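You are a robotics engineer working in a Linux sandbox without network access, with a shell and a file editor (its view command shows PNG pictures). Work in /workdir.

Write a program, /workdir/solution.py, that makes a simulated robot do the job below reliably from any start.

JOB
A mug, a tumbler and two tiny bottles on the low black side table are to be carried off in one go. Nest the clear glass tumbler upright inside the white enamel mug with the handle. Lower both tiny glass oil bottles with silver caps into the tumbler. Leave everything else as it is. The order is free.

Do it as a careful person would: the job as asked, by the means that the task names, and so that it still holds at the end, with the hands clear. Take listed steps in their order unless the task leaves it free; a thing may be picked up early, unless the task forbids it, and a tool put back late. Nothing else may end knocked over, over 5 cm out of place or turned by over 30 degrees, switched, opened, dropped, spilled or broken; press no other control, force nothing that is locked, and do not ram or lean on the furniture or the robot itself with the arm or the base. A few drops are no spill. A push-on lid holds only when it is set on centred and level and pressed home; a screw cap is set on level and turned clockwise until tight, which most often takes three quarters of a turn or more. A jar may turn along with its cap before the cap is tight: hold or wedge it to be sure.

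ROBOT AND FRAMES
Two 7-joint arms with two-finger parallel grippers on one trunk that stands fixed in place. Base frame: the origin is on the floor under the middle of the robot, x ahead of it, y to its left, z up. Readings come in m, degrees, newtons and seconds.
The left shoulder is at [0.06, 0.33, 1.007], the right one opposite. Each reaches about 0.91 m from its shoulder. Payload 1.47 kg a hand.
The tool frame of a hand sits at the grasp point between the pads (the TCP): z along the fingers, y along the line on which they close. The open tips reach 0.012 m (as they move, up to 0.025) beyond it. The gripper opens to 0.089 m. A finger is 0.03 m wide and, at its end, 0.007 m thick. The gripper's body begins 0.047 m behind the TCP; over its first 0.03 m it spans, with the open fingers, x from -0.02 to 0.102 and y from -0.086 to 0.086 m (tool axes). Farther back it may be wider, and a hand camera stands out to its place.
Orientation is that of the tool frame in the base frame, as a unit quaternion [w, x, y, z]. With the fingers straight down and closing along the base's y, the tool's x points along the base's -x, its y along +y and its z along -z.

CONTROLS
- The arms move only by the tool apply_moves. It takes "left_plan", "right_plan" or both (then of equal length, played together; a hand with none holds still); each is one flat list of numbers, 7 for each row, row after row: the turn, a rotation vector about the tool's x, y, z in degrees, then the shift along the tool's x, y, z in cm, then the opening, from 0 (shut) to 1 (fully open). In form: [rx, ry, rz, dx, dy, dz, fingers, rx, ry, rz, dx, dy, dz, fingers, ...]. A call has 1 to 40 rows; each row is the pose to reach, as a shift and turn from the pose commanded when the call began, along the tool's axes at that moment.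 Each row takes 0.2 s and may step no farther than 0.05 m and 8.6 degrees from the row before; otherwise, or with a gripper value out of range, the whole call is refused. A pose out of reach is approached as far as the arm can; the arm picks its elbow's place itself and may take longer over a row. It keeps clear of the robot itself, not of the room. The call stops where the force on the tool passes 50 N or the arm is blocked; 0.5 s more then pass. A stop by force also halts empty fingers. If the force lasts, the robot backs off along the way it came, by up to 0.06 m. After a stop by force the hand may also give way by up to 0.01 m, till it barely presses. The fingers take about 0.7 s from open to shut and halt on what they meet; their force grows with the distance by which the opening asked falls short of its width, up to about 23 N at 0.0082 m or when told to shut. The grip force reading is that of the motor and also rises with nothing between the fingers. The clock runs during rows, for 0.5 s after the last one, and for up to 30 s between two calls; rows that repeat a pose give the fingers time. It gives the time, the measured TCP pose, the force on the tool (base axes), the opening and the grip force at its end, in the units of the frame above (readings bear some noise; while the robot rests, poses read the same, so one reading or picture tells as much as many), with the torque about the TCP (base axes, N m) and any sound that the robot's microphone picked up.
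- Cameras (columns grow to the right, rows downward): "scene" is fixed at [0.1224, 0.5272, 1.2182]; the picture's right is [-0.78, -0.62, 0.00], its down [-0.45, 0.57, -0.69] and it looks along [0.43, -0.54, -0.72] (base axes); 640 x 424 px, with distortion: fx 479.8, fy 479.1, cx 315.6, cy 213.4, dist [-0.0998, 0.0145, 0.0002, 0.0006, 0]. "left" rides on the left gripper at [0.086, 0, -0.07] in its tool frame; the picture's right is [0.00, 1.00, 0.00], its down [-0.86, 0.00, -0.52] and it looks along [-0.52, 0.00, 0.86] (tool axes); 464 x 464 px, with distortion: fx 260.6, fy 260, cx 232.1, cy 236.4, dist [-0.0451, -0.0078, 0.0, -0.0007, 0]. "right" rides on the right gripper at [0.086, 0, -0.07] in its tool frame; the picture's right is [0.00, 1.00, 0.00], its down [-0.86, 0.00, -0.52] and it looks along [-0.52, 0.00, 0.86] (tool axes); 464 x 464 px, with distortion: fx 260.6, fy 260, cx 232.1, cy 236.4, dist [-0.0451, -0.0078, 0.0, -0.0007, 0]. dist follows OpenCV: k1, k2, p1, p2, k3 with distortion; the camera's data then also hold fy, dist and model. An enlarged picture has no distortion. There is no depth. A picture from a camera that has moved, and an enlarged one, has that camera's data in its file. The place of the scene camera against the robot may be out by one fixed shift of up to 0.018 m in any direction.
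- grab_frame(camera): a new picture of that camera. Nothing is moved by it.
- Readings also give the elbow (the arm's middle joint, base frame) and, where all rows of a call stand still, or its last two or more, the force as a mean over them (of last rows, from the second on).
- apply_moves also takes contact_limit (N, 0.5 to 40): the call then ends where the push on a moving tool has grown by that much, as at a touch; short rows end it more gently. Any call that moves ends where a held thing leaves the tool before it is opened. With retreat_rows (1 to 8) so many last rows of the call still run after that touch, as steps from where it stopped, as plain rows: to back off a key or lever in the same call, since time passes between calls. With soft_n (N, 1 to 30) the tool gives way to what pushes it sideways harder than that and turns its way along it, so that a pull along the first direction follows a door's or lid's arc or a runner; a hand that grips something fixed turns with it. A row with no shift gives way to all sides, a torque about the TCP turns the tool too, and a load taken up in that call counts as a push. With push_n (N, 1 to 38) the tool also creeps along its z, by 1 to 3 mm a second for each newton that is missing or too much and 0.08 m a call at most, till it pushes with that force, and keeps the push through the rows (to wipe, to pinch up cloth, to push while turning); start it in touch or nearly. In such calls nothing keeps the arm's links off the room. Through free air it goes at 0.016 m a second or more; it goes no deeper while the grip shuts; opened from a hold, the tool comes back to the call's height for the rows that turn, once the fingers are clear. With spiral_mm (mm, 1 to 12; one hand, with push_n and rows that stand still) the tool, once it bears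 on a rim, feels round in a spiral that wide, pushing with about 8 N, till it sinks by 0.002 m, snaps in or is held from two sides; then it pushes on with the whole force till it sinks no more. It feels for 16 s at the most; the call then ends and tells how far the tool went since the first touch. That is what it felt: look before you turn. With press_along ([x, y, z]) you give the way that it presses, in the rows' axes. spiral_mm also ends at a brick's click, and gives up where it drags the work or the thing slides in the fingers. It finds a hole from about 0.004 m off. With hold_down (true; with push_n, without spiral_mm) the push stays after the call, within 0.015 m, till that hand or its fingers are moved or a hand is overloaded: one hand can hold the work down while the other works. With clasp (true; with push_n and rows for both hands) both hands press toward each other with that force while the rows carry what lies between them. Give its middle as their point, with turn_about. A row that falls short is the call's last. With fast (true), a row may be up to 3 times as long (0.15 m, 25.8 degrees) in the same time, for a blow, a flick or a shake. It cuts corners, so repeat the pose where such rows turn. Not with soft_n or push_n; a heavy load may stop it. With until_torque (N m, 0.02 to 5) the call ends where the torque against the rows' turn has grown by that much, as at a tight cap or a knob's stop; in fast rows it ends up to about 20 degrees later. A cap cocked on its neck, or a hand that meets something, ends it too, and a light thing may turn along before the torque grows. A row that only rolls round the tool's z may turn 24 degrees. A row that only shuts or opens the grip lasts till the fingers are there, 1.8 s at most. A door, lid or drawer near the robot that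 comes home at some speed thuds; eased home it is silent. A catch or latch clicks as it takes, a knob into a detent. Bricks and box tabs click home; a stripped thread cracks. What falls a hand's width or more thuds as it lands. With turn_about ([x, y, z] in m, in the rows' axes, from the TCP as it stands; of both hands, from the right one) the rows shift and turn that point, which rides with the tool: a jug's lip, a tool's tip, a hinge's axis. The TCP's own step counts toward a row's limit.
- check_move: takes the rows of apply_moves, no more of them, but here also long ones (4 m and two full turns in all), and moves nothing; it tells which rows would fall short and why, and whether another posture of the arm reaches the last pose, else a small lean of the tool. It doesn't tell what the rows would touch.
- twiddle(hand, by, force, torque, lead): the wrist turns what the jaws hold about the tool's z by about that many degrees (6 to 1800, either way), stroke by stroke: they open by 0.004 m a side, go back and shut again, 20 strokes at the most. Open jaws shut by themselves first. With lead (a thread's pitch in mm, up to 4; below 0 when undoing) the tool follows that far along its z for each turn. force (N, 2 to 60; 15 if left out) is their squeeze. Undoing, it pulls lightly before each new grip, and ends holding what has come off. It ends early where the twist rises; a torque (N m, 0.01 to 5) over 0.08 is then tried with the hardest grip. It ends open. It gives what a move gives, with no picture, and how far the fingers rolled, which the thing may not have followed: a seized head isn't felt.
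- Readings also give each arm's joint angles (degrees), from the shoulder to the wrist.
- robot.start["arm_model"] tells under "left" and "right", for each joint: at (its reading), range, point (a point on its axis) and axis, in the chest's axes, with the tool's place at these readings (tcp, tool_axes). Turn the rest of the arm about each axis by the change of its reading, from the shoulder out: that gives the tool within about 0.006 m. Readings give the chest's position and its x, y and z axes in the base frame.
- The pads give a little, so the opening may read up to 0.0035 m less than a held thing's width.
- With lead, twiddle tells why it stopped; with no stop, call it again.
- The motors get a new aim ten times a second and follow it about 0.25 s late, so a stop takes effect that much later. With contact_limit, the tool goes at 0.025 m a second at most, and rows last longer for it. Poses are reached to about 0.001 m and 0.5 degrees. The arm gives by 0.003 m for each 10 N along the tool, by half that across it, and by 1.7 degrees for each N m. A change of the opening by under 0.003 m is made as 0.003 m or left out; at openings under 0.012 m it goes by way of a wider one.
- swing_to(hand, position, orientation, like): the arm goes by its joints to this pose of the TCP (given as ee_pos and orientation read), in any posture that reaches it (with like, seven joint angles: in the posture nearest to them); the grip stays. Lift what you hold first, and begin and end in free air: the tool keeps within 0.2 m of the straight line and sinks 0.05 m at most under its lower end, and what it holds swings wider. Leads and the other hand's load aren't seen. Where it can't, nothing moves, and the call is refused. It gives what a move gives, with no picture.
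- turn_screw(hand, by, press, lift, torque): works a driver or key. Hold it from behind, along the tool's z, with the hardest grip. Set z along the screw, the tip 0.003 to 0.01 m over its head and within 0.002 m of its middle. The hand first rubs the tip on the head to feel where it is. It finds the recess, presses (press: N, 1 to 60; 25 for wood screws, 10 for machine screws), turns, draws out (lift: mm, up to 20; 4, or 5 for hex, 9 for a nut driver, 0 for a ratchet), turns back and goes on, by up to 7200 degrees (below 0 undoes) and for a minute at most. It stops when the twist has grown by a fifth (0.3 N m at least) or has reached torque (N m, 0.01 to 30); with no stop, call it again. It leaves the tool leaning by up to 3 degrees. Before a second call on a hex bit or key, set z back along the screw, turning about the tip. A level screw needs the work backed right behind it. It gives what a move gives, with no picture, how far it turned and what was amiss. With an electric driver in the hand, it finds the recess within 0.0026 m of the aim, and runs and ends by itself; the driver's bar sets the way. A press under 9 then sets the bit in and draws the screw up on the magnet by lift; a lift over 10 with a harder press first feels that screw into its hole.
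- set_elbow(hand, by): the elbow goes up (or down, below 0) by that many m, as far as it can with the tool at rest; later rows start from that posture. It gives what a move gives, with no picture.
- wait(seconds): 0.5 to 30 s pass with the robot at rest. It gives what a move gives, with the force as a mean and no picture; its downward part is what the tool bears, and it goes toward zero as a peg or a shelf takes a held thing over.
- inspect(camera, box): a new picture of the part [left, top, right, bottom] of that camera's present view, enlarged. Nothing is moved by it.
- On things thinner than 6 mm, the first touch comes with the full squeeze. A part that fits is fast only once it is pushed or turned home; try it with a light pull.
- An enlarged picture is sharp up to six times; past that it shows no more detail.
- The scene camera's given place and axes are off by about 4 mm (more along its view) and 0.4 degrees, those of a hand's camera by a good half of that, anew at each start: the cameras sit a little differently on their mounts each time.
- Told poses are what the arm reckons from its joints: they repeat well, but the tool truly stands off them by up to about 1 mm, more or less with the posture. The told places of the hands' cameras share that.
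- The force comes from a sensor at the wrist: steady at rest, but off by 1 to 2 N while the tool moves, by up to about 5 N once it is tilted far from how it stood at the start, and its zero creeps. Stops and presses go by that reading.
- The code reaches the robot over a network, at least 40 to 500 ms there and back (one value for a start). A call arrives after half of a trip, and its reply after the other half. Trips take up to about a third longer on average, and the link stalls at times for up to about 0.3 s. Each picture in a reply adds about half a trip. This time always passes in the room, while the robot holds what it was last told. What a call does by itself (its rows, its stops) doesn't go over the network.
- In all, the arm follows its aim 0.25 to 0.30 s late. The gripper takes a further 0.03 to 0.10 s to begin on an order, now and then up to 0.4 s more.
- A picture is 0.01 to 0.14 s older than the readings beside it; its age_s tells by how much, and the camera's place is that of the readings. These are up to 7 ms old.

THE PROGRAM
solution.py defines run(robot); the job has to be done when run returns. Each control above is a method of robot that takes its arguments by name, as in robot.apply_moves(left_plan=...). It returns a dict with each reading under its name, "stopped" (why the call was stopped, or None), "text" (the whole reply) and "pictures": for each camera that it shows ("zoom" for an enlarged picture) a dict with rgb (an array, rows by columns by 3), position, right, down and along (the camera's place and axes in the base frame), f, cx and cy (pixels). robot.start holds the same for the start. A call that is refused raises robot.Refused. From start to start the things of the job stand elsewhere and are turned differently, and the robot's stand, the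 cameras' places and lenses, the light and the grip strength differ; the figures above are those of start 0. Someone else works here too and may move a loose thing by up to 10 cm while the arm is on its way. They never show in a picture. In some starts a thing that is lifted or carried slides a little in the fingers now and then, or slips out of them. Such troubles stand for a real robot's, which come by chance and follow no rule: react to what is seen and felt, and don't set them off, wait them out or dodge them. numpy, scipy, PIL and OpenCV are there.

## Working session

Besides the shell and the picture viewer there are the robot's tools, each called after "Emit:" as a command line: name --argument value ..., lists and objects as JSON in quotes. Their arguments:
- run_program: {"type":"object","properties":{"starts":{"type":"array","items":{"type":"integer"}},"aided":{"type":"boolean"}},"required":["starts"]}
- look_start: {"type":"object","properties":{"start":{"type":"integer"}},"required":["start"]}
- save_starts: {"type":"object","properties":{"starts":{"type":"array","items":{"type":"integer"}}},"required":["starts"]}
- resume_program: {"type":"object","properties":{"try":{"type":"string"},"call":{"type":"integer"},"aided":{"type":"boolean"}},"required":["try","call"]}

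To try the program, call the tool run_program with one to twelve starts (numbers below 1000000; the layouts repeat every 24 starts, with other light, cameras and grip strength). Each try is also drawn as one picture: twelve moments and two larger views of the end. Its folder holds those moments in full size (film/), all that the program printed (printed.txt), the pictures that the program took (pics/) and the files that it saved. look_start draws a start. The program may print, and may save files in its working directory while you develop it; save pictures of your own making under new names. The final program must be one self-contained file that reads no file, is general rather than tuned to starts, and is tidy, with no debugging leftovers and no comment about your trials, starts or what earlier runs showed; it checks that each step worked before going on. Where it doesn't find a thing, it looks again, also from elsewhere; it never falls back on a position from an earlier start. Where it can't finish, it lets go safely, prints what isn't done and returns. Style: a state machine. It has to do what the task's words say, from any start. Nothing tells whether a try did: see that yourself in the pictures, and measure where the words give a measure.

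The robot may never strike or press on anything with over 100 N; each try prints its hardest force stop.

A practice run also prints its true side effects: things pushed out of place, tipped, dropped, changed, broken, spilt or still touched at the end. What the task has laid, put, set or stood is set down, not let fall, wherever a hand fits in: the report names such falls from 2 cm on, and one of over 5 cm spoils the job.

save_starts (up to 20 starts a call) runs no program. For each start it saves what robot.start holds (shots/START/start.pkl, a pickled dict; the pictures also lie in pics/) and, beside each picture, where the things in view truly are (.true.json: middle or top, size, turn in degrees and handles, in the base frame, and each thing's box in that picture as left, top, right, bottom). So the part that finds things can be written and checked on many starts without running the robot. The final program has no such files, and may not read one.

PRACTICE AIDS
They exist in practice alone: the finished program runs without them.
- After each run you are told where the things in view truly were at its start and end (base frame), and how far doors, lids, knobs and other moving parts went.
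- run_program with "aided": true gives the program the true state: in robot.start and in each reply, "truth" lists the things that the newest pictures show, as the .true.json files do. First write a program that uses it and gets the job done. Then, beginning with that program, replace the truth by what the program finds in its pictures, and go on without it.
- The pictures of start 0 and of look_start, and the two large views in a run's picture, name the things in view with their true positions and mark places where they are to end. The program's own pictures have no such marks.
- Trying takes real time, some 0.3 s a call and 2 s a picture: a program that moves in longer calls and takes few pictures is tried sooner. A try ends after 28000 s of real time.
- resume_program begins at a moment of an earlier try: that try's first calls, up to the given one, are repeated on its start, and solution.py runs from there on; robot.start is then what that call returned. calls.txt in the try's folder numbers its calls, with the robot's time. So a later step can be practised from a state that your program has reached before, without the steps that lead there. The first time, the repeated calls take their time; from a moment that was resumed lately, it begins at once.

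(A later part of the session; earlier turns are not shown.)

Emit:
run_program --starts '[336,339,341,343,345,347,349,350,352,354,356,359]' --aided false

```text
start 336: the program ran to its end; ended at 433 s after 283 calls; force stops 0; side effects: none; picture: runs/042_start336/film.png
truly, at the start (base frame, m): tumbler middle [0.535, 0.117, 0.496], turned 36.0 degrees; enamel mug middle [0.456, 0.293, 0.49], turned 135.0 degrees; small oil bottle middle [0.682, -0.117, 0.461], turned -135.0 degrees; small oil bottle middle [0.665, -0.078, 0.47], turned -135.0 degrees; mixer channel one fader middle [0.711, -0.241, 0.786], slid to 0.045 (shut 0.0, open 0.06); mixer channel one mute key middle [0.74, -0.212, 0.793], slid to -0.0 (shut 0.0, open 0.002); mixer channel one pan knob middle [0.759, -0.193, 0.81], turned to -0.0 degrees (shut -135.0, open 135.0); mixer channel two fader middle [0.731, -0.26, 0.786], slid to 0.045 (shut 0.0, open 0.06); mixer channel one bass knob middle [0.782, -0.17, 0.82], turned to -0.0 degrees (shut -135.0, open 135.0); mixer channel two mute key middle [0.759, -0.231, 0.793], slid to -0.0 (shut 0.0, open 0.002); mixer channel two pan knob middle [0.778, -0.213, 0.81], turned to -0.0 degrees (shut -135.0, open 135.0); mixer channel one mid knob middle [0.805, -0.147, 0.83], turned to -0.0 degrees (shut -135.0, open 135.0); floor lamp middle [0.276, 0.474, 0.904], turned -45.0 degrees; mixer channel two bass knob middle [0.801, -0.189, 0.82], turned to -0.0 degrees (shut -135.0, open 135.0); mixer channel three fader middle [0.72, -0.31, 0.773], slid to -0.0 (shut 0.0, open 0.06); wire head massager middle [0.726, -0.04, 0.585], turned -135.0 degrees
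truly, at the end (base frame, m): tumbler middle [0.467, 0.284, 0.518], turned 58.0 degrees; enamel mug middle [0.457, 0.295, 0.49], turned 135.0 degrees; small oil bottle middle [0.475, 0.298, 0.495], turned -9.0 degrees; small oil bottle middle [0.458, 0.269, 0.504], turned -75.0 degrees; floor lamp middle [0.276, 0.474, 0.904], turned -45.0 degrees; oil bottle cap middle [0.458, 0.269, 0.529], turned -75.0 degrees
truly, parts that move: mixer channel one fader slides from 0 (shut) to 60 (open) mm: 45 at the start, 45 to 45 on the way, 45 at the end; mixer channel one mute key slides from 0 (shut) to 2 (open) mm: -0 at the start, -0 to -0 on the way, -0 at the end; mixer channel one pan knob turns from -135 (shut) to 135 (open) degrees: -0 at the start, -0 to -0 on the way, -0 at the end; mixer channel two fader slides from 0 (shut) to 60 (open) mm: 45 at the start, 45 to 45 on the way, 45 at the end; mixer channel one bass knob turns from -135 (shut) to 135 (open) degrees: -0 at the start, -0 to -0 on the way, -0 at the end; mixer channel two mute key slides from 0 (shut) to 2 (open) mm: -0 at the start, -0 to -0 on the way, -0 at the end; mixer channel two pan knob turns from -135 (shut) to 135 (open) degrees: -0 at the start, -0 to -0 on the way, -0 at the end; mixer channel one mid knob turns from -135 (shut) to 135 (open) degrees: -0 at the start, -0 to -0 on the way, -0 at the end
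The tumbler is nested in the mug and both bottles are in the tumbler.

start 339: the program ran to its end; ended at 370 s after 265 calls; force stops 0; side effects: none; picture: runs/042_start339/film.png
truly, at the start (base frame, m): tumbler middle [0.42, 0.013, 0.496], turned -56.0 degrees; enamel mug middle [0.527, 0.223, 0.49], turned 135.0 degrees; small oil bottle middle [0.753, -0.187, 0.461], turned -135.0 degrees; small oil bottle middle [0.735, -0.148, 0.47], turned -135.0 degrees; floor lamp middle [0.346, 0.403, 0.904], turned -45.0 degrees; hand cream tube middle [0.613, -0.089, 0.553], turned -75.0 degrees; mixer channel one fader middle [0.782, -0.311, 0.786], slid to 0.045 (shut 0.0, open 0.06); phone handset middle [0.764, 0.108, 0.586], turned -47.0 degrees; bag of cashews middle [0.705, 0.243, 0.503]; mixer channel one mute key middle [0.811, -0.282, 0.793], slid to -0.0 (shut 0.0, open 0.002); mixer channel two fader middle [0.801, -0.331, 0.786], slid to 0.045 (shut 0.0, open 0.06); mixer channel one pan knob middle [0.829, -0.264, 0.81], turned to -0.0 degrees (shut -135.0, open 135.0); drive case lid middle [0.71, 0.244, 0.485], turned to -0.0 degrees (shut 0.0, open 110.0); wire head massager middle [0.797, -0.111, 0.585], turned -135.0 degrees; hand cream cap middle [0.613, -0.089, 0.462], turned -75.0 degrees; mixer channel two mute key middle [0.83, -0.302, 0.793], slid to -0.0 (shut 0.0, open 0.002)
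truly, at the end (base frame, m): tumbler middle [0.538, 0.211, 0.518], turned -44.0 degrees; enamel mug middle [0.527, 0.221, 0.49], turned 136.0 degrees; small oil bottle middle [0.542, 0.195, 0.495], turned -86.0 degrees; small oil bottle middle [0.534, 0.228, 0.504], turned -106.0 degrees; floor lamp middle [0.346, 0.403, 0.904], turned -45.0 degrees
truly, parts that move: mixer channel one fader slides from 0 (shut) to 60 (open) mm: 45 at the start, 45 to 45 on the way, 45 at the end; mixer channel one mute key slides from 0 (shut) to 2 (open) mm: -0 at the start, -0 to -0 on the way, -0 at the end; mixer channel two fader slides from 0 (shut) to 60 (open) mm: 45 at the start, 45 to 45 on the way, 45 at the end; mixer channel one pan knob turns from -135 (shut) to 135 (open) degrees: -0 at the start, -0 to -0 on the way, -0 at the end; drive case lid turns from 0 (shut) to 110 (open) degrees: -0 at the start, -0 to -0 on the way, -0 at the end; mixer channel two mute key slides from 0 (shut) to 2 (open) mm: -0 at the start, -0 to -0 on the way, -0 at the end; mixer channel three fader slides from 0 (shut) to 60 (open) mm: -0 at the start, -0 to -0 on the way, -0 at the end; mixer channel one bass knob turns from -135 (shut) to 135 (open) degrees: -0 at the start, -0 to -0 on the way, -0 at the end
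The tumbler is nested in the mug and both bottles are in the tumbler.

start 341: the program ran to its end; ended at 515 s after 351 calls; force stops 0; side effects: none; picture: runs/042_start341/film.png
truly, at the start (base frame, m): tumbler middle [0.486, 0.156, 0.496], turned -80.0 degrees; enamel mug middle [0.421, 0.329, 0.49], turned 135.0 degrees; small oil bottle middle [0.647, -0.081, 0.461], turned -135.0 degrees; small oil bottle middle [0.629, -0.042, 0.47], turned -135.0 degrees; mixer channel one fader middle [0.676, -0.205, 0.786], slid to 0.045 (shut 0.0, open 0.06); mixer channel two fader middle [0.695, -0.225, 0.786], slid to 0.045 (shut 0.0, open 0.06); mixer channel one bass knob middle [0.747, -0.134, 0.82], turned to -0.0 degrees (shut -135.0, open 135.0); mixer channel two bass knob middle [0.766, -0.154, 0.82], turned to -0.0 degrees (shut -135.0, open 135.0); mixer channel one mid knob middle [0.77, -0.111, 0.83], turned to -0.0 degrees (shut -135.0, open 135.0); mixer channel three bass knob middle [0.785, -0.173, 0.82], turned to -0.0 degrees (shut -135.0, open 135.0); mixer channel two mid knob middle [0.789, -0.131, 0.83], turned to -0.0 degrees (shut -135.0, open 135.0); mixer channel one treble knob middle [0.793, -0.088, 0.841], turned to -0.0 degrees (shut -135.0, open 135.0); mixer channel three mid knob middle [0.809, -0.15, 0.83], turned to -0.0 degrees (shut -135.0, open 135.0); mixer channel four bass knob middle [0.805, -0.193, 0.82], turned to -0.0 degrees (shut -135.0, open 135.0); mixer channel two treble knob middle [0.813, -0.107, 0.841], turned to -0.0 degrees (shut -135.0, open 135.0); wire head massager middle [0.691, -0.005, 0.585], turned -135.0 degrees
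truly, at the end (base frame, m): tumbler middle [0.431, 0.319, 0.517], turned -68.0 degrees; enamel mug middle [0.42, 0.329, 0.49], turned 138.0 degrees; small oil bottle middle [0.439, 0.333, 0.494], turned -5.0 degrees; small oil bottle middle [0.424, 0.304, 0.503], turned -74.0 degrees; floor lamp middle [0.24, 0.509, 0.904], turned -45.0 degrees; oil bottle cap middle [0.424, 0.305, 0.529], turned -74.0 degrees; wall calendar middle [0.699, 0.41, 1.22], its own corners [[0.502, 0.609, 0.777], [0.897, 0.213, 0.777], [0.896, 0.212, 1.662], [0.501, 0.608, 1.662]], 3% lying open; oil bottle cap middle [0.439, 0.333, 0.509], turned -5.0 degrees; mixer channel three fader middle [0.684, -0.274, 0.773], slid to -0.0 (shut 0.0, open 0.06)
truly, parts that move: mixer channel one fader slides from 0 (shut) to 60 (open) mm: 45 at the start, 45 to 45 on the way, 45 at the end; mixer channel two fader slides from 0 (shut) to 60 (open) mm: 45 at the start, 45 to 45 on the way, 45 at the end; mixer channel one bass knob turns from -135 (shut) to 135 (open) degrees: -0 at the start, -0 to -0 on the way, -0 at the end; mixer channel two bass knob turns from -135 (shut) to 135 (open) degrees: -0 at the start, -0 to -0 on the way, -0 at the end; mixer channel one mid knob turns from -135 (shut) to 135 (open) degrees: -0 at the start, -0 to -0 on the way, -0 at the end; mixer channel three bass knob turns from -135 (shut) to 135 (open) degrees: -0 at the start, -0 to -0 on the way, -0 at the end; mixer channel two mid knob turns from -135 (shut) to 135 (open) degrees: -0 at the start, -0 to -0 on the way, -0 at the end; mixer channel one treble knob turns from -135 (shut) to 135 (open) degrees: -0 at the start, -0 to -0 on the way, -0 at the end
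The tumbler is nested in the mug and both bottles are in the tumbler.

start 343: the program ran to its end; ended at 574 s after 325 calls; force stops 0; side effects: none; picture: runs/042_start343/film.png
truly, at the start (base frame, m): tumbler middle [0.499, 0.129, 0.496], turned 137.0 degrees; enamel mug middle [0.456, 0.294, 0.49], turned 135.0 degrees; small oil bottle middle [0.682, -0.117, 0.461], turned -135.0 degrees; small oil bottle middle [0.665, -0.078, 0.47], turned -135.0 degrees; mixer channel one fader middle [0.711, -0.24, 0.786], slid to 0.045 (shut 0.0, open 0.06); mixer channel one mute key middle [0.74, -0.212, 0.793], slid to -0.0 (shut 0.0, open 0.002); mixer channel two fader middle [0.731, -0.26, 0.786], slid to 0.045 (shut 0.0, open 0.06); mixer channel one pan knob middle [0.759, -0.193, 0.81], turned to -0.0 degrees (shut -135.0, open 135.0); mixer channel two mute key middle [0.76, -0.231, 0.793], slid to -0.0 (shut 0.0, open 0.002); mixer channel three fader middle [0.72, -0.31, 0.773], slid to -0.0 (shut 0.0, open 0.06); mixer channel two pan knob middle [0.778, -0.212, 0.81], turned to -0.0 degrees (shut -135.0, open 135.0); mixer channel one bass knob middle [0.782, -0.17, 0.82], turned to -0.0 degrees (shut -135.0, open 135.0); mixer channel three mute key middle [0.779, -0.25, 0.793], slid to -0.0 (shut 0.0, open 0.002); mixer channel four fader middle [0.739, -0.329, 0.773], slid to -0.0 (shut 0.0, open 0.06); mixer channel two bass knob middle [0.801, -0.189, 0.82], turned to -0.0 degrees (shut -135.0, open 135.0); mixer channel three pan knob middle [0.798, -0.232, 0.81], turned to -0.0 degrees (shut -135.0, open 135.0)
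truly, at the end (base frame, m): tumbler middle [0.465, 0.282, 0.536], turned 174.0 degrees; enamel mug middle [0.454, 0.293, 0.49], turned 137.0 degrees; small oil bottle middle [0.48, 0.276, 0.512], turned -107.0 degrees; small oil bottle middle [0.449, 0.285, 0.522], turned -47.0 degrees; floor lamp middle [0.276, 0.474, 0.904], turned -45.0 degrees; oil bottle cap middle [0.449, 0.284, 0.547], turned -47.0 degrees; oil bottle cap middle [0.48, 0.275, 0.527], turned -107.0 degrees
truly, parts that move: mixer channel one fader slides from 0 (shut) to 60 (open) mm: 45 at the start, 45 to 45 on the way, 45 at the end; mixer channel one mute key slides from 0 (shut) to 2 (open) mm: -0 at the start, -0 to -0 on the way, -0 at the end; mixer channel two fader slides from 0 (shut) to 60 (open) mm: 45 at the start, 45 to 45 on the way, 45 at the end; mixer channel one pan knob turns from -135 (shut) to 135 (open) degrees: -0 at the start, -0 to -0 on the way, -0 at the end; mixer channel two mute key slides from 0 (shut) to 2 (open) mm: -0 at the start, -0 to -0 on the way, -0 at the end; mixer channel three fader slides from 0 (shut) to 60 (open) mm: -0 at the start, -0 to -0 on the way, -0 at the end; mixer channel two pan knob turns from -135 (shut) to 135 (open) degrees: -0 at the start, -0 to -0 on the way, -0 at the end; mixer channel one bass knob turns from -135 (shut) to 135 (open) degrees: -0 at the start, -0 to -0 on the way, -0 at the end
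approach: the tumbler is not where it was
grip: the tumbler slipped out of the fingers
carry: the tumbler slipped out of the fingers
The tumbler is nested in the mug and both bottles are in the tumbler.

start 345: the program ran to its end; ended at 453 s after 237 calls; force stops 0; side effects: none; picture: runs/042_start345/film.png
truly, at the start (base frame, m): tumbler middle [0.622, -0.015, 0.496], turned 139.0 degrees; enamel mug middle [0.491, 0.4, 0.49], turned 135.0 degrees; small oil bottle middle [0.718, -0.01, 0.461], turned -135.0 degrees; small oil bottle middle [0.7, 0.028, 0.47], turned -135.0 degrees; mixer channel one fader middle [0.747, -0.134, 0.786], slid to 0.045 (shut 0.0, open 0.06); mixer channel three fader middle [0.755, -0.204, 0.773], slid to -0.0 (shut 0.0, open 0.06); mixer channel two fader middle [0.766, -0.154, 0.786], slid to 0.045 (shut 0.0, open 0.06); mixer channel four fader middle [0.775, -0.223, 0.773], slid to -0.0 (shut 0.0, open 0.06); mixer channel five fader middle [0.794, -0.242, 0.773], slid to -0.0 (shut 0.0, open 0.06); mixer channel six fader middle [0.814, -0.262, 0.773], slid to -0.0 (shut 0.0, open 0.06); mixer channel one bass knob middle [0.817, -0.064, 0.82], turned to -0.0 degrees (shut -135.0, open 135.0); mixer channel two bass knob middle [0.837, -0.083, 0.82], turned to -0.0 degrees (shut -135.0, open 135.0); mixer channel seven fader middle [0.833, -0.281, 0.773], slid to -0.0 (shut 0.0, open 0.06); mixer channel one mid knob middle [0.841, -0.04, 0.83], turned to -0.0 degrees (shut -135.0, open 135.0); mixer channel two mid knob middle [0.86, -0.06, 0.83], turned to -0.0 degrees (shut -135.0, open 135.0); mixer channel one treble knob middle [0.864, -0.017, 0.841], turned to -0.0 degrees (shut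 -135.0, open 135.0)
truly, at the end (base frame, m): tumbler middle [0.501, 0.389, 0.518], turned -170.0 degrees; enamel mug middle [0.49, 0.399, 0.49], turned 138.0 degrees; small oil bottle middle [0.509, 0.404, 0.495], turned -87.0 degrees; small oil bottle middle [0.493, 0.376, 0.504], turned -89.0 degrees; floor lamp middle [0.311, 0.58, 0.904], turned -45.0 degrees; oil bottle cap middle [0.493, 0.376, 0.529], turned -89.0 degrees
truly, parts that move: mixer channel one fader slides from 0 (shut) to 60 (open) mm: 45 at the start, 45 to 45 on the way, 45 at the end; mixer channel three fader slides from 0 (shut) to 60 (open) mm: -0 at the start, -0 to -0 on the way, -0 at the end; mixer channel two fader slides from 0 (shut) to 60 (open) mm: 45 at the start, 45 to 45 on the way, 45 at the end; mixer channel four fader slides from 0 (shut) to 60 (open) mm: -0 at the start, -0 to -0 on the way, -0 at the end; mixer channel five fader slides from 0 (shut) to 60 (open) mm: -0 at the start, -0 to -0 on the way, -0 at the end; mixer channel six fader slides from 0 (shut) to 60 (open) mm: -0 at the start, -0 to -0 on the way, -0 at the end; mixer channel one bass knob turns from -135 (shut) to 135 (open) degrees: -0 at the start, -0 to -0 on the way, -0 at the end; mixer channel two bass knob turns from -135 (shut) to 135 (open) degrees: -0 at the start, -0 to -0 on the way, -0 at the end
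The tumbler is nested in the mug and both bottles are in the tumbler.

start 347: the program ran to its end; ended at 408 s after 293 calls; force stops 0; side effects: none; picture: runs/042_start347/film.png
truly, at the start (base frame, m): tumbler middle [0.288, 0.153, 0.496], turned -48.0 degrees; enamel mug middle [0.35, 0.4, 0.49], turned 135.0 degrees; small oil bottle middle [0.576, -0.01, 0.461], turned -135.0 degrees; small oil bottle middle [0.559, 0.028, 0.47], turned -135.0 degrees; wire head massager middle [0.62, 0.066, 0.585], turned -135.0 degrees; mixer channel one treble knob middle [0.722, -0.017, 0.841], turned to -0.0 degrees (shut -135.0, open 135.0); mixer channel two treble knob middle [0.742, -0.036, 0.841], turned to -0.0 degrees (shut -135.0, open 135.0); phone handset middle [0.587, 0.284, 0.586], turned -47.0 degrees; mixer channel four mid knob middle [0.758, -0.099, 0.83], turned to -0.0 degrees (shut -135.0, open 135.0); mixer channel one cue knob middle [0.746, 0.006, 0.851], turned to -135.0 degrees (shut -135.0, open 135.0); mixer channel three treble knob middle [0.761, -0.056, 0.841], turned to -0.0 degrees (shut -135.0, open 135.0); bag of cashews middle [0.528, 0.42, 0.503]; mixer channel two cue knob middle [0.765, -0.013, 0.851], turned to -135.0 degrees (shut -135.0, open 135.0); mixer channel five mid knob middle [0.777, -0.118, 0.83], turned to -0.0 degrees (shut -135.0, open 135.0); mixer channel four treble knob middle [0.781, -0.075, 0.841], turned to -0.0 degrees (shut -135.0, open 135.0); drive case lid middle [0.533, 0.42, 0.485], turned to -0.0 degrees (shut 0.0, open 110.0)
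truly, at the end (base frame, m): tumbler middle [0.359, 0.389, 0.518], turned -147.0 degrees; enamel mug middle [0.348, 0.399, 0.49], turned 136.0 degrees; small oil bottle middle [0.36, 0.371, 0.495], turned -160.0 degrees; small oil bottle middle [0.359, 0.407, 0.504], turned -121.0 degrees; floor lamp middle [0.17, 0.58, 0.904], turned -45.0 degrees; wall calendar middle [0.628, 0.481, 1.22], its own corners [[0.431, 0.68, 0.777], [0.827, 0.284, 0.777], [0.826, 0.283, 1.662], [0.43, 0.679, 1.662]], 3% lying open; phone handset middle [0.587, 0.284, 0.586], turned -47.0 degrees; oil bottle cap middle [0.359, 0.407, 0.529], turned -121.0 degrees; oil bottle cap middle [0.36, 0.371, 0.509], turned -160.0 degrees
truly, parts that move: mixer channel one treble knob turns from -135 (shut) to 135 (open) degrees: -0 at the start, -0 to -0 on the way, -0 at the end; mixer channel two treble knob turns from -135 (shut) to 135 (open) degrees: -0 at the start, -0 to -0 on the way, -0 at the end; mixer channel four mid knob turns from -135 (shut) to 135 (open) degrees: -0 at the start, -0 to -0 on the way, -0 at the end; mixer channel one cue knob turns from -135 (shut) to 135 (open) degrees: -135 at the start, -135 to -135 on the way, -135 at the end; mixer channel three treble knob turns from -135 (shut) to 135 (open) degrees: -0 at the start, -0 to -0 on the way, -0 at the end; mixer channel two cue knob turns from -135 (shut) to 135 (open) degrees: -135 at the start, -135 to -135 on the way, -135 at the end; mixer channel five mid knob turns from -135 (shut) to 135 (open) degrees: -0 at the start, -0 to -0 on the way, -0 at the end; mixer channel four treble knob turns from -135 (shut) to 135 (open) degrees: -0 at the start, -0 to -0 on the way, -0 at the end
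The tumbler is nested in the mug and both bottles are in the tumbler.

start 349: the program ran to its end; ended at 476 s after 306 calls; force stops 0; side effects: none; picture: runs/042_start349/film.png
truly, at the start (base frame, m): tumbler middle [0.482, 0.084, 0.496], turned 67.0 degrees; enamel mug middle [0.456, 0.294, 0.49], turned 135.0 degrees; small oil bottle middle [0.682, -0.117, 0.461], turned -135.0 degrees; small oil bottle middle [0.665, -0.078, 0.47], turned -135.0 degrees; mixer channel one fader middle [0.711, -0.24, 0.786], slid to 0.045 (shut 0.0, open 0.06); mixer channel one mute key middle [0.74, -0.212, 0.793], slid to -0.0 (shut 0.0, open 0.002); mixer channel one pan knob middle [0.759, -0.193, 0.81], turned to -0.0 degrees (shut -135.0, open 135.0); mixer channel one bass knob middle [0.782, -0.17, 0.82], turned to -0.0 degrees (shut -135.0, open 135.0); mixer channel one mid knob middle [0.805, -0.146, 0.83], turned to -0.0 degrees (shut -135.0, open 135.0); wire head massager middle [0.726, -0.04, 0.585], turned -135.0 degrees; mixer channel one treble knob middle [0.829, -0.123, 0.841], turned to -0.0 degrees (shut -135.0, open 135.0); floor lamp middle [0.276, 0.474, 0.904], turned -45.0 degrees; hand cream tube middle [0.543, -0.018, 0.553], turned -75.0 degrees; oil bottle cap middle [0.665, -0.078, 0.495], turned -135.0 degrees; mixer channel one cue knob middle [0.852, -0.1, 0.851], turned to -135.0 degrees (shut -135.0, open 135.0); oil bottle cap middle [0.682, -0.117, 0.475], turned -135.0 degrees
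truly, at the end (base frame, m): tumbler middle [0.469, 0.284, 0.518], turned 58.0 degrees; enamel mug middle [0.459, 0.294, 0.49], turned 135.0 degrees; small oil bottle middle [0.483, 0.296, 0.495], turned -23.0 degrees; small oil bottle middle [0.458, 0.273, 0.504], turned -137.0 degrees; floor lamp middle [0.276, 0.474, 0.904], turned -45.0 degrees; oil bottle cap middle [0.459, 0.273, 0.529], turned -137.0 degrees
truly, parts that move: mixer channel one fader slides from 0 (shut) to 60 (open) mm: 45 at the start, 45 to 45 on the way, 45 at the end; mixer channel one mute key slides from 0 (shut) to 2 (open) mm: -0 at the start, -0 to -0 on the way, -0 at the end; mixer channel one pan knob turns from -135 (shut) to 135 (open) degrees: -0 at the start, -0 to -0 on the way, -0 at the end; mixer channel one bass knob turns from -135 (shut) to 135 (open) degrees: -0 at the start, -0 to -0 on the way, -0 at the end; mixer channel one mid knob turns from -135 (shut) to 135 (open) degrees: -0 at the start, -0 to -0 on the way, -0 at the end; mixer channel one treble knob turns from -135 (shut) to 135 (open) degrees: -0 at the start, -0 to -0 on the way, -0 at the end; mixer channel one cue knob turns from -135 (shut) to 135 (open) degrees: -135 at the start, -135 to -135 on the way, -135 at the end; mixer channel two fader slides from 0 (shut) to 60 (open) mm: 45 at the start, 45 to 45 on the way, 45 at the end
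The tumbler is nested in the mug and both bottles are in the tumbler.

start 350: the program ran to its end; ended at 358 s after 243 calls; force stops 0; side effects: none; picture: runs/042_start350/film.png
truly, at the start (base frame, m): tumbler middle [0.566, 0.018, 0.496], turned 164.0 degrees; enamel mug middle [0.527, 0.223, 0.49], turned 135.0 degrees; small oil bottle middle [0.753, -0.187, 0.461], turned -135.0 degrees; small oil bottle middle [0.735, -0.148, 0.47], turned -135.0 degrees; floor lamp middle [0.346, 0.403, 0.904], turned -45.0 degrees; memory stick middle [0.475, 0.093, 0.454], turned -25.0 degrees; mixer channel one fader middle [0.782, -0.311, 0.786], slid to 0.045 (shut 0.0, open 0.06); cable marker middle [0.46, 0.071, 0.452], turned -115.0 degrees; hand cream tube middle [0.613, -0.089, 0.553], turned -75.0 degrees; mixer channel two fader middle [0.801, -0.331, 0.786], slid to 0.045 (shut 0.0, open 0.06); mixer channel one mute key middle [0.811, -0.282, 0.793], slid to -0.0 (shut 0.0, open 0.002); mixer channel three fader middle [0.791, -0.38, 0.773], slid to -0.0 (shut 0.0, open 0.06); mixer channel one pan knob middle [0.829, -0.264, 0.81], turned to -0.0 degrees (shut -135.0, open 135.0); mixer channel two mute key middle [0.83, -0.302, 0.793], slid to -0.0 (shut 0.0, open 0.002); mixer channel four fader middle [0.81, -0.4, 0.773], slid to -0.0 (shut 0.0, open 0.06); handset cord middle [0.653, 0.125, 0.462]
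truly, at the end (base frame, m): tumbler middle [0.538, 0.21, 0.518], turned 162.0 degrees; enamel mug middle [0.528, 0.221, 0.49], turned 136.0 degrees; small oil bottle middle [0.554, 0.209, 0.495], turned -2.0 degrees; small oil bottle middle [0.519, 0.21, 0.504], turned -32.0 degrees; floor lamp middle [0.346, 0.403, 0.904], turned -45.0 degrees
truly, parts that move: mixer channel one fader slides from 0 (shut) to 60 (open) mm: 45 at the start, 45 to 45 on the way, 45 at the end; mixer channel two fader slides from 0 (shut) to 60 (open) mm: 45 at the start, 45 to 45 on the way, 45 at the end; mixer channel one mute key slides from 0 (shut) to 2 (open) mm: -0 at the start, -0 to -0 on the way, -0 at the end; mixer channel three fader slides from 0 (shut) to 60 (open) mm: -0 at the start, -0 to -0 on the way, -0 at the end; mixer channel one pan knob turns from -135 (shut) to 135 (open) degrees: -0 at the start, -0 to -0 on the way, -0 at the end; mixer channel two mute key slides from 0 (shut) to 2 (open) mm: -0 at the start, -0 to -0 on the way, -0 at the end; mixer channel four fader slides from 0 (shut) to 60 (open) mm: -0 at the start, -0 to -0 on the way, -0 at the end; mixer channel two pan knob turns from -135 (shut) to 135 (open) degrees: -0 at the start, -0 to -0 on the way, -0 at the end
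The tumbler is nested in the mug and both bottles are in the tumbler.

start 352: the program ran to its end; ended at 391 s after 266 calls; force stops 0; side effects: none; picture: runs/042_start352/film.png
truly, at the start (base frame, m): tumbler middle [0.479, 0.069, 0.496], turned -158.0 degrees; enamel mug middle [0.456, 0.294, 0.49], turned 135.0 degrees; small oil bottle middle [0.682, -0.117, 0.461], turned -135.0 degrees; small oil bottle middle [0.665, -0.078, 0.47], turned -135.0 degrees; mixer channel one fader middle [0.711, -0.24, 0.786], slid to 0.045 (shut 0.0, open 0.06); mixer channel one mute key middle [0.74, -0.212, 0.793], slid to -0.0 (shut 0.0, open 0.002); mixer channel one pan knob middle [0.759, -0.193, 0.81], turned to -0.0 degrees (shut -135.0, open 135.0); mixer channel two fader middle [0.731, -0.26, 0.786], slid to 0.045 (shut 0.0, open 0.06); mixer channel two mute key middle [0.76, -0.231, 0.793], slid to -0.0 (shut 0.0, open 0.002); mixer channel one bass knob middle [0.782, -0.17, 0.82], turned to -0.0 degrees (shut -135.0, open 135.0); mixer channel two pan knob middle [0.778, -0.212, 0.81], turned to -0.0 degrees (shut -135.0, open 135.0); mixer channel one mid knob middle [0.805, -0.146, 0.83], turned to -0.0 degrees (shut -135.0, open 135.0); mixer channel one treble knob middle [0.829, -0.123, 0.841], turned to -0.0 degrees (shut -135.0, open 135.0); wire head massager middle [0.726, -0.04, 0.585], turned -135.0 degrees; memory stick middle [0.405, 0.163, 0.454], turned -25.0 degrees; cable marker middle [0.389, 0.142, 0.452], turned -115.0 degrees
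truly, at the end (base frame, m): tumbler middle [0.468, 0.284, 0.518], turned -145.0 degrees; enamel mug middle [0.457, 0.294, 0.49], turned 138.0 degrees; small oil bottle middle [0.483, 0.293, 0.495], turned -38.0 degrees; small oil bottle middle [0.456, 0.273, 0.504], turned -150.0 degrees; floor lamp middle [0.276, 0.474, 0.904], turned -45.0 degrees; oil bottle cap middle [0.456, 0.273, 0.529], turned -150.0 degrees
truly, parts that move: mixer channel one fader slides from 0 (shut) to 60 (open) mm: 45 at the start, 45 to 45 on the way, 45 at the end; mixer channel one mute key slides from 0 (shut) to 2 (open) mm: -0 at the start, -0 to -0 on the way, -0 at the end; mixer channel one pan knob turns from -135 (shut) to 135 (open) degrees: -0 at the start, -0 to -0 on the way, -0 at the end; mixer channel two fader slides from 0 (shut) to 60 (open) mm: 45 at the start, 45 to 45 on the way, 45 at the end; mixer channel two mute key slides from 0 (shut) to 2 (open) mm: -0 at the start, -0 to -0 on the way, -0 at the end; mixer channel one bass knob turns from -135 (shut) to 135 (open) degrees: -0 at the start, -0 to -0 on the way, -0 at the end; mixer channel two pan knob turns from -135 (shut) to 135 (open) degrees: -0 at the start, -0 to -0 on the way, -0 at the end; mixer channel one mid knob turns from -135 (shut) to 135 (open) degrees: -0 at the start, -0 to -0 on the way, -0 at the end
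The tumbler is nested in the mug and both bottles are in the tumbler.

start 354: the program ran to its end; ended at 575 s after 345 calls; force stops 0; side effects: none; picture: runs/042_start354/film.png
truly, at the start (base frame, m): tumbler middle [0.323, 0.11, 0.496], turned 44.0 degrees; enamel mug middle [0.385, 0.364, 0.49], turned 135.0 degrees; small oil bottle middle [0.612, -0.046, 0.461], turned -135.0 degrees; small oil bottle middle [0.594, -0.007, 0.47], turned -135.0 degrees; mixer channel one fader middle [0.641, -0.17, 0.786], slid to 0.045 (shut 0.0, open 0.06); mixer channel one mute key middle [0.669, -0.141, 0.793], slid to -0.0 (shut 0.0, open 0.002); mixer channel one pan knob middle [0.688, -0.122, 0.81], turned to -0.0 degrees (shut -135.0, open 135.0); phone handset middle [0.622, 0.249, 0.586], turned -47.0 degrees; mixer channel one bass knob middle [0.711, -0.099, 0.82], turned to -0.0 degrees (shut -135.0, open 135.0); wire head massager middle [0.655, 0.031, 0.585], turned -135.0 degrees; bag of cashews middle [0.564, 0.384, 0.503]; mixer channel one mid knob middle [0.735, -0.076, 0.83], turned to -0.0 degrees (shut -135.0, open 135.0); hand cream tube middle [0.472, 0.052, 0.553], turned -75.0 degrees; drive case lid middle [0.569, 0.385, 0.485], turned to -0.0 degrees (shut 0.0, open 110.0); desk phone messages key middle [0.692, 0.214, 0.584], slid to -0.0 (shut 0.0, open 0.002); mixer channel one treble knob middle [0.758, -0.052, 0.841], turned to -0.0 degrees (shut -135.0, open 135.0)
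truly, at the end (base frame, m): tumbler middle [0.396, 0.353, 0.518], turned 86.0 degrees; enamel mug middle [0.385, 0.363, 0.49], turned 137.0 degrees; small oil bottle middle [0.401, 0.337, 0.495], turned -62.0 degrees; small oil bottle middle [0.393, 0.371, 0.504], turned -107.0 degrees; floor lamp middle [0.205, 0.545, 0.904], turned -45.0 degrees; wall calendar middle [0.663, 0.446, 1.22], its own corners [[0.466, 0.645, 0.777], [0.862, 0.249, 0.777], [0.861, 0.248, 1.662], [0.465, 0.643, 1.662]], 3% lying open; oil bottle cap middle [0.393, 0.371, 0.529], turned -107.0 degrees; oil bottle cap middle [0.401, 0.337, 0.509], turned -62.0 degrees; phone handset middle [0.623, 0.249, 0.586], turned -47.0 degrees
truly, parts that move: mixer channel one fader slides from 0 (shut) to 60 (open) mm: 45 at the start, 45 to 45 on the way, 45 at the end; mixer channel one mute key slides from 0 (shut) to 2 (open) mm: -0 at the start, -0 to -0 on the way, -0 at the end; mixer channel one pan knob turns from -135 (shut) to 135 (open) degrees: -0 at the start, -0 to -0 on the way, -0 at the end; mixer channel one bass knob turns from -135 (shut) to 135 (open) degrees: -0 at the start, -0 to -0 on the way, -0 at the end; mixer channel one mid knob turns from -135 (shut) to 135 (open) degrees: -0 at the start, -0 to -0 on the way, -0 at the end; drive case lid turns from 0 (shut) to 110 (open) degrees: -0 at the start, -0 to -0 on the way, -0 at the end; desk phone messages key slides from 0 (shut) to 2 (open) mm: -0 at the start, -0 to -0 on the way, -0 at the end; mixer channel one treble knob turns from -135 (shut) to 135 (open) degrees: -0 at the start, -0 to -0 on the way, -0 at the end
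The tumbler is nested in the mug and both bottles are in the tumbler.

start 356: the program ran to its end; ended at 426 s after 307 calls; force stops 0; side effects: none; picture: runs/042_start356/film.png
truly, at the start (base frame, m): tumbler middle [0.325, 0.134, 0.496], turned -115.0 degrees; enamel mug middle [0.35, 0.4, 0.49], turned 135.0 degrees; small oil bottle middle [0.576, -0.01, 0.461], turned -135.0 degrees; small oil bottle middle [0.559, 0.028, 0.47], turned -135.0 degrees; mixer channel one fader middle [0.605, -0.134, 0.786], slid to 0.045 (shut 0.0, open 0.06); mixer channel one mute key middle [0.634, -0.106, 0.793], slid to -0.0 (shut 0.0, open 0.002); mixer channel one pan knob middle [0.653, -0.087, 0.81], turned to -0.0 degrees (shut -135.0, open 135.0); mixer channel two fader middle [0.625, -0.154, 0.786], slid to 0.045 (shut 0.0, open 0.06); mixer channel one bass knob middle [0.676, -0.064, 0.82], turned to -0.0 degrees (shut -135.0, open 135.0); mixer channel two mute key middle [0.653, -0.125, 0.793], slid to -0.0 (shut 0.0, open 0.002); mixer channel two pan knob middle [0.672, -0.106, 0.81], turned to -0.0 degrees (shut -135.0, open 135.0); mixer channel three fader middle [0.614, -0.204, 0.773], slid to -0.0 (shut 0.0, open 0.06); mixer channel one mid knob middle [0.699, -0.04, 0.83], turned to -0.0 degrees (shut -135.0, open 135.0); mixer channel three mute key middle [0.673, -0.144, 0.793], slid to -0.0 (shut 0.0, open 0.002); mixer channel one treble knob middle [0.722, -0.017, 0.841], turned to -0.0 degrees (shut -135.0, open 135.0); mixer channel four mute key middle [0.692, -0.164, 0.793], slid to -0.0 (shut 0.0, open 0.002)
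truly, at the end (base frame, m): tumbler middle [0.359, 0.387, 0.518], turned -119.0 degrees; enamel mug middle [0.348, 0.397, 0.49], turned 138.0 degrees; small oil bottle middle [0.36, 0.371, 0.495], turned -46.0 degrees; small oil bottle middle [0.358, 0.406, 0.504], turned -88.0 degrees; floor lamp middle [0.17, 0.58, 0.904], turned -45.0 degrees; wall calendar middle [0.628, 0.481, 1.22], its own corners [[0.431, 0.68, 0.777], [0.827, 0.284, 0.777], [0.826, 0.283, 1.662], [0.43, 0.679, 1.662]], 3% lying open; phone handset middle [0.587, 0.284, 0.586], turned -47.0 degrees; oil bottle cap middle [0.358, 0.406, 0.529], turned -88.0 degrees; oil bottle cap middle [0.36, 0.371, 0.509], turned -46.0 degrees
truly, parts that move: mixer channel one fader slides from 0 (shut) to 60 (open) mm: 45 at the start, 45 to 45 on the way, 45 at the end; mixer channel one mute key slides from 0 (shut) to 2 (open) mm: -0 at the start, -0 to -0 on the way, -0 at the end; mixer channel one pan knob turns from -135 (shut) to 135 (open) degrees: -0 at the start, -0 to -0 on the way, -0 at the end; mixer channel two fader slides from 0 (shut) to 60 (open) mm: 45 at the start, 45 to 45 on the way, 45 at the end; mixer channel one bass knob turns from -135 (shut) to 135 (open) degrees: -0 at the start, -0 to -0 on the way, -0 at the end; mixer channel two mute key slides from 0 (shut) to 2 (open) mm: -0 at the start, -0 to -0 on the way, -0 at the end; mixer channel two pan knob turns from -135 (shut) to 135 (open) degrees: -0 at the start, -0 to -0 on the way, -0 at the end; mixer channel three fader slides from 0 (shut) to 60 (open) mm: -0 at the start, -0 to -0 on the way, -0 at the end
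The tumbler is nested in the mug and both bottles are in the tumbler.

start 359: the program ran to its end; ended at 448 s after 264 calls; force stops 0; side effects: none; picture: runs/042_start359/film.png
truly, at the start (base frame, m): tumbler middle [0.463, 0.069, 0.496], turned 61.0 degrees; enamel mug middle [0.456, 0.294, 0.49], turned 135.0 degrees; small oil bottle middle [0.682, -0.117, 0.461], turned -135.0 degrees; small oil bottle middle [0.665, -0.078, 0.47], turned -135.0 degrees; mixer channel one fader middle [0.711, -0.24, 0.786], slid to 0.045 (shut 0.0, open 0.06); mixer channel two fader middle [0.731, -0.26, 0.786], slid to 0.045 (shut 0.0, open 0.06); mixer channel one mute key middle [0.74, -0.212, 0.793], slid to -0.0 (shut 0.0, open 0.002); mixer channel one pan knob middle [0.759, -0.193, 0.81], turned to -0.0 degrees (shut -135.0, open 135.0); mixer channel two mute key middle [0.76, -0.231, 0.793], slid to -0.0 (shut 0.0, open 0.002); mixer channel two pan knob middle [0.778, -0.212, 0.81], turned to -0.0 degrees (shut -135.0, open 135.0); mixer channel one bass knob middle [0.782, -0.17, 0.82], turned to -0.0 degrees (shut -135.0, open 135.0); floor lamp middle [0.276, 0.474, 0.904], turned -45.0 degrees; mixer channel two bass knob middle [0.801, -0.189, 0.82], turned to -0.0 degrees (shut -135.0, open 135.0); mixer channel one mid knob middle [0.805, -0.146, 0.83], turned to -0.0 degrees (shut -135.0, open 135.0); memory stick middle [0.405, 0.163, 0.454], turned -25.0 degrees; cable marker middle [0.389, 0.142, 0.452], turned -115.0 degrees
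truly, at the end (base frame, m): tumbler middle [0.466, 0.282, 0.518], turned 60.0 degrees; enamel mug middle [0.455, 0.292, 0.49], turned 137.0 degrees; small oil bottle middle [0.474, 0.295, 0.495], turned -7.0 degrees; small oil bottle middle [0.457, 0.267, 0.504], turned -90.0 degrees; floor lamp middle [0.276, 0.474, 0.904], turned -45.0 degrees; oil bottle cap middle [0.457, 0.267, 0.529], turned -90.0 degrees
truly, parts that move: mixer channel one fader slides from 0 (shut) to 60 (open) mm: 45 at the start, 45 to 45 on the way, 45 at the end; mixer channel two fader slides from 0 (shut) to 60 (open) mm: 45 at the start, 45 to 45 on the way, 45 at the end; mixer channel one mute key slides from 0 (shut) to 2 (open) mm: -0 at the start, -0 to -0 on the way, -0 at the end; mixer channel one pan knob turns from -135 (shut) to 135 (open) degrees: -0 at the start, -0 to -0 on the way, -0 at the end; mixer channel two mute key slides from 0 (shut) to 2 (open) mm: -0 at the start, -0 to -0 on the way, -0 at the end; mixer channel two pan knob turns from -135 (shut) to 135 (open) degrees: -0 at the start, -0 to -0 on the way, -0 at the end; mixer channel one bass knob turns from -135 (shut) to 135 (open) degrees: -0 at the start, -0 to -0 on the way, -0 at the end; mixer channel two bass knob turns from -135 (shut) to 135 (open) degrees: -0 at the start, -0 to -0 on the way, -0 at the end
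approach: the tumbler is not where it was
The tumbler is nested in the mug and both bottles are in the tumbler.
```

View /workdir/runs/042_start343/film.png

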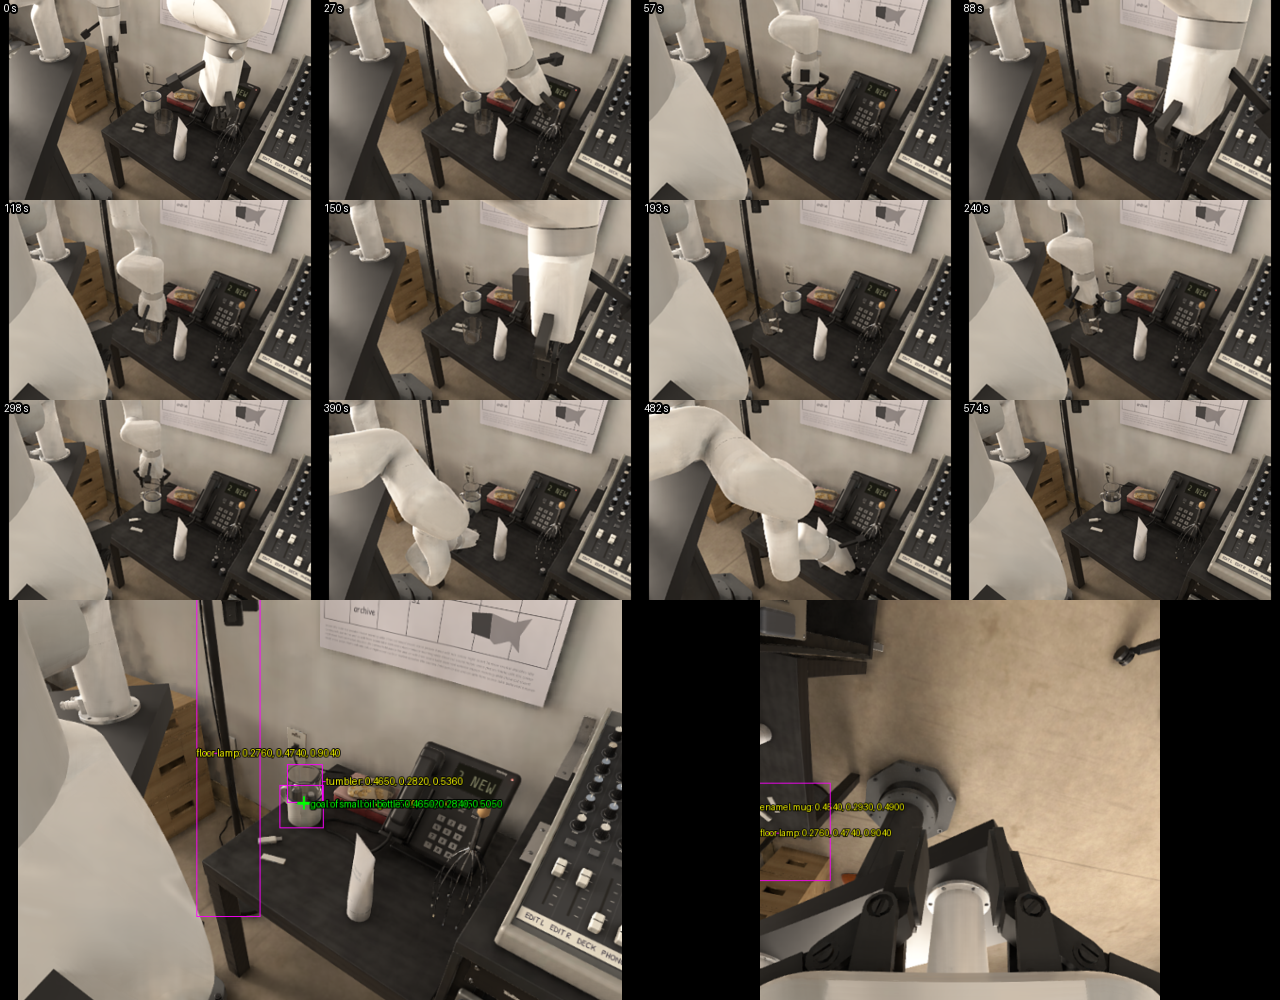

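```bash
cd /workdir/runs/042_start343; ls; ls pics | head -100 | tr '\n' ' '; echo; head -c 1500 calls.txt; wc calls.txt
```

```text
calls.txt
film
film.png
pics
printed.txt
solution.py
000_left.json 000_left.png 000_right.json 000_right.png 000_scene.json 000_scene.png 002_left.json 002_left.png 005_left.json 005_left.png 007_right.json 007_right.png 010_right.json 010_right.png 014_right.json 014_right.png 017_right.json 017_right.png 020_right.json 020_right.png 027_left.json 027_left.png 029_left.json 029_left.png 032_left.json 032_left.png 036_zoom.json 036_zoom.png 044_right.json 044_right.png 049_right.json 049_right.png 053_right.json 053_right.png 060_left.json 060_left.png 062_left.json 062_left.png 066_left.json 066_left.png 070_zoom.json 070_zoom.png 089_right.json 089_right.png 093_right.json 093_right.png 095_right.json 095_right.png 101_left.json 101_left.png 105_left.json 105_left.png 108_left.json 108_left.png 112_zoom.json 112_zoom.png 128_right.json 128_right.png 132_right.json 132_right.png 134_right.json 134_right.png 139_left.json 139_left.png 143_left.json 143_left.png 147_left.json 147_left.png 150_zoom.json 150_zoom.png 154_zoom.json 154_zoom.png 166_zoom.json 166_zoom.png 167_zoom.json 167_zoom.png 195_zoom.json 195_zoom.png 216_zoom.json 216_zoom.png 230_zoom.json 230_zoom.png 235_zoom.json 235_zoom.png 236_zoom.json 236_zoom.png 244_zoom.json 244_zoom.png 267_zoom.json 267_zoom.png 275_zoom.json 275_zoom.png 286_zoom.json 286_zoom.png 287_zoom.json 287_zoom.png 303_zoom.json 303_zoom.png 304_zoom.json 304_zoom.png 
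1 2.6 s apply_moves
2 2.9 s grab_frame
3 7.2 s swing_to
4 7.5 s grab_frame
5 10.2 s apply_moves
6 10.5 s grab_frame
7 14.9 s swing_to
8 15.2 s grab_frame
9 18.3 s swing_to
10 21.8 s swing_to
11 22.1 s grab_frame
12 24.4 s swing_to
13 26.6 s swing_to
14 26.9 s grab_frame
15 30.5 s swing_to
16 30.8 s grab_frame
17 33.2 s swing_to
18 35.6 s swing_to
19 37.9 s swing_to
20 40.1 s swing_to
21 40.4 s grab_frame
22 44.0 s swing_to
23 44.4 s grab_frame
24 48.0 s swing_to
25 48.4 s grab_frame
26 57.1 s swing_to
27 58.8 s apply_moves
28 59.1 s inspect
29 61.3 s swing_to
30 63.4 s swing_to
31 66.5 s swing_to
32 69.2 s swing_to
33 71.7 s swing_to
34 72.0 s grab_frame
35 76.7 s swing_to
36 77.7 s swing_to
37 79.7 s swing_to
38 80.0 s grab_frame
39 82.4 s swing_to
40 84.7 s swing_to
41 85.0 s grab_frame
42 87.6 s swing_to
43 89.8 s swing_to
44 92.2 s swing_to
45 94.6 s swing_to
46 94.9 s grab_frame
47 98.7 s swing_to
48 99.0 s grab_frame
49 101.6 s swing_to
50 104.0 s swing_to
51 104.3 s grab_frame
52 109.6 s swing_to
53 111.3 s apply_moves
54 111.6 s inspect
55 112.8 s apply_moves
56 113.9 s apply_moves
57 115.0 s apply_moves
58 117.6 s apply_moves
59 118.7 s apply_moves
60 120.0 s apply_moves
61 121.0 s apply_moves
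62 123.0 s apply_moves
63 125.3 s apply_moves
64 126.8 s apply_moves
65 129.0 s apply_moves
66 130.9 s swing_to
67 132.8 s swing_to
68 135.3 s swing_to
69 137.8 s swing_to
70 138.2 s grab_frame
71 140.9 s swing_to
72 143.4 s swing_to
73 143.8 s grab_frame
74 146.8 s swing_to
75 325 1300 7230 calls.txt
```

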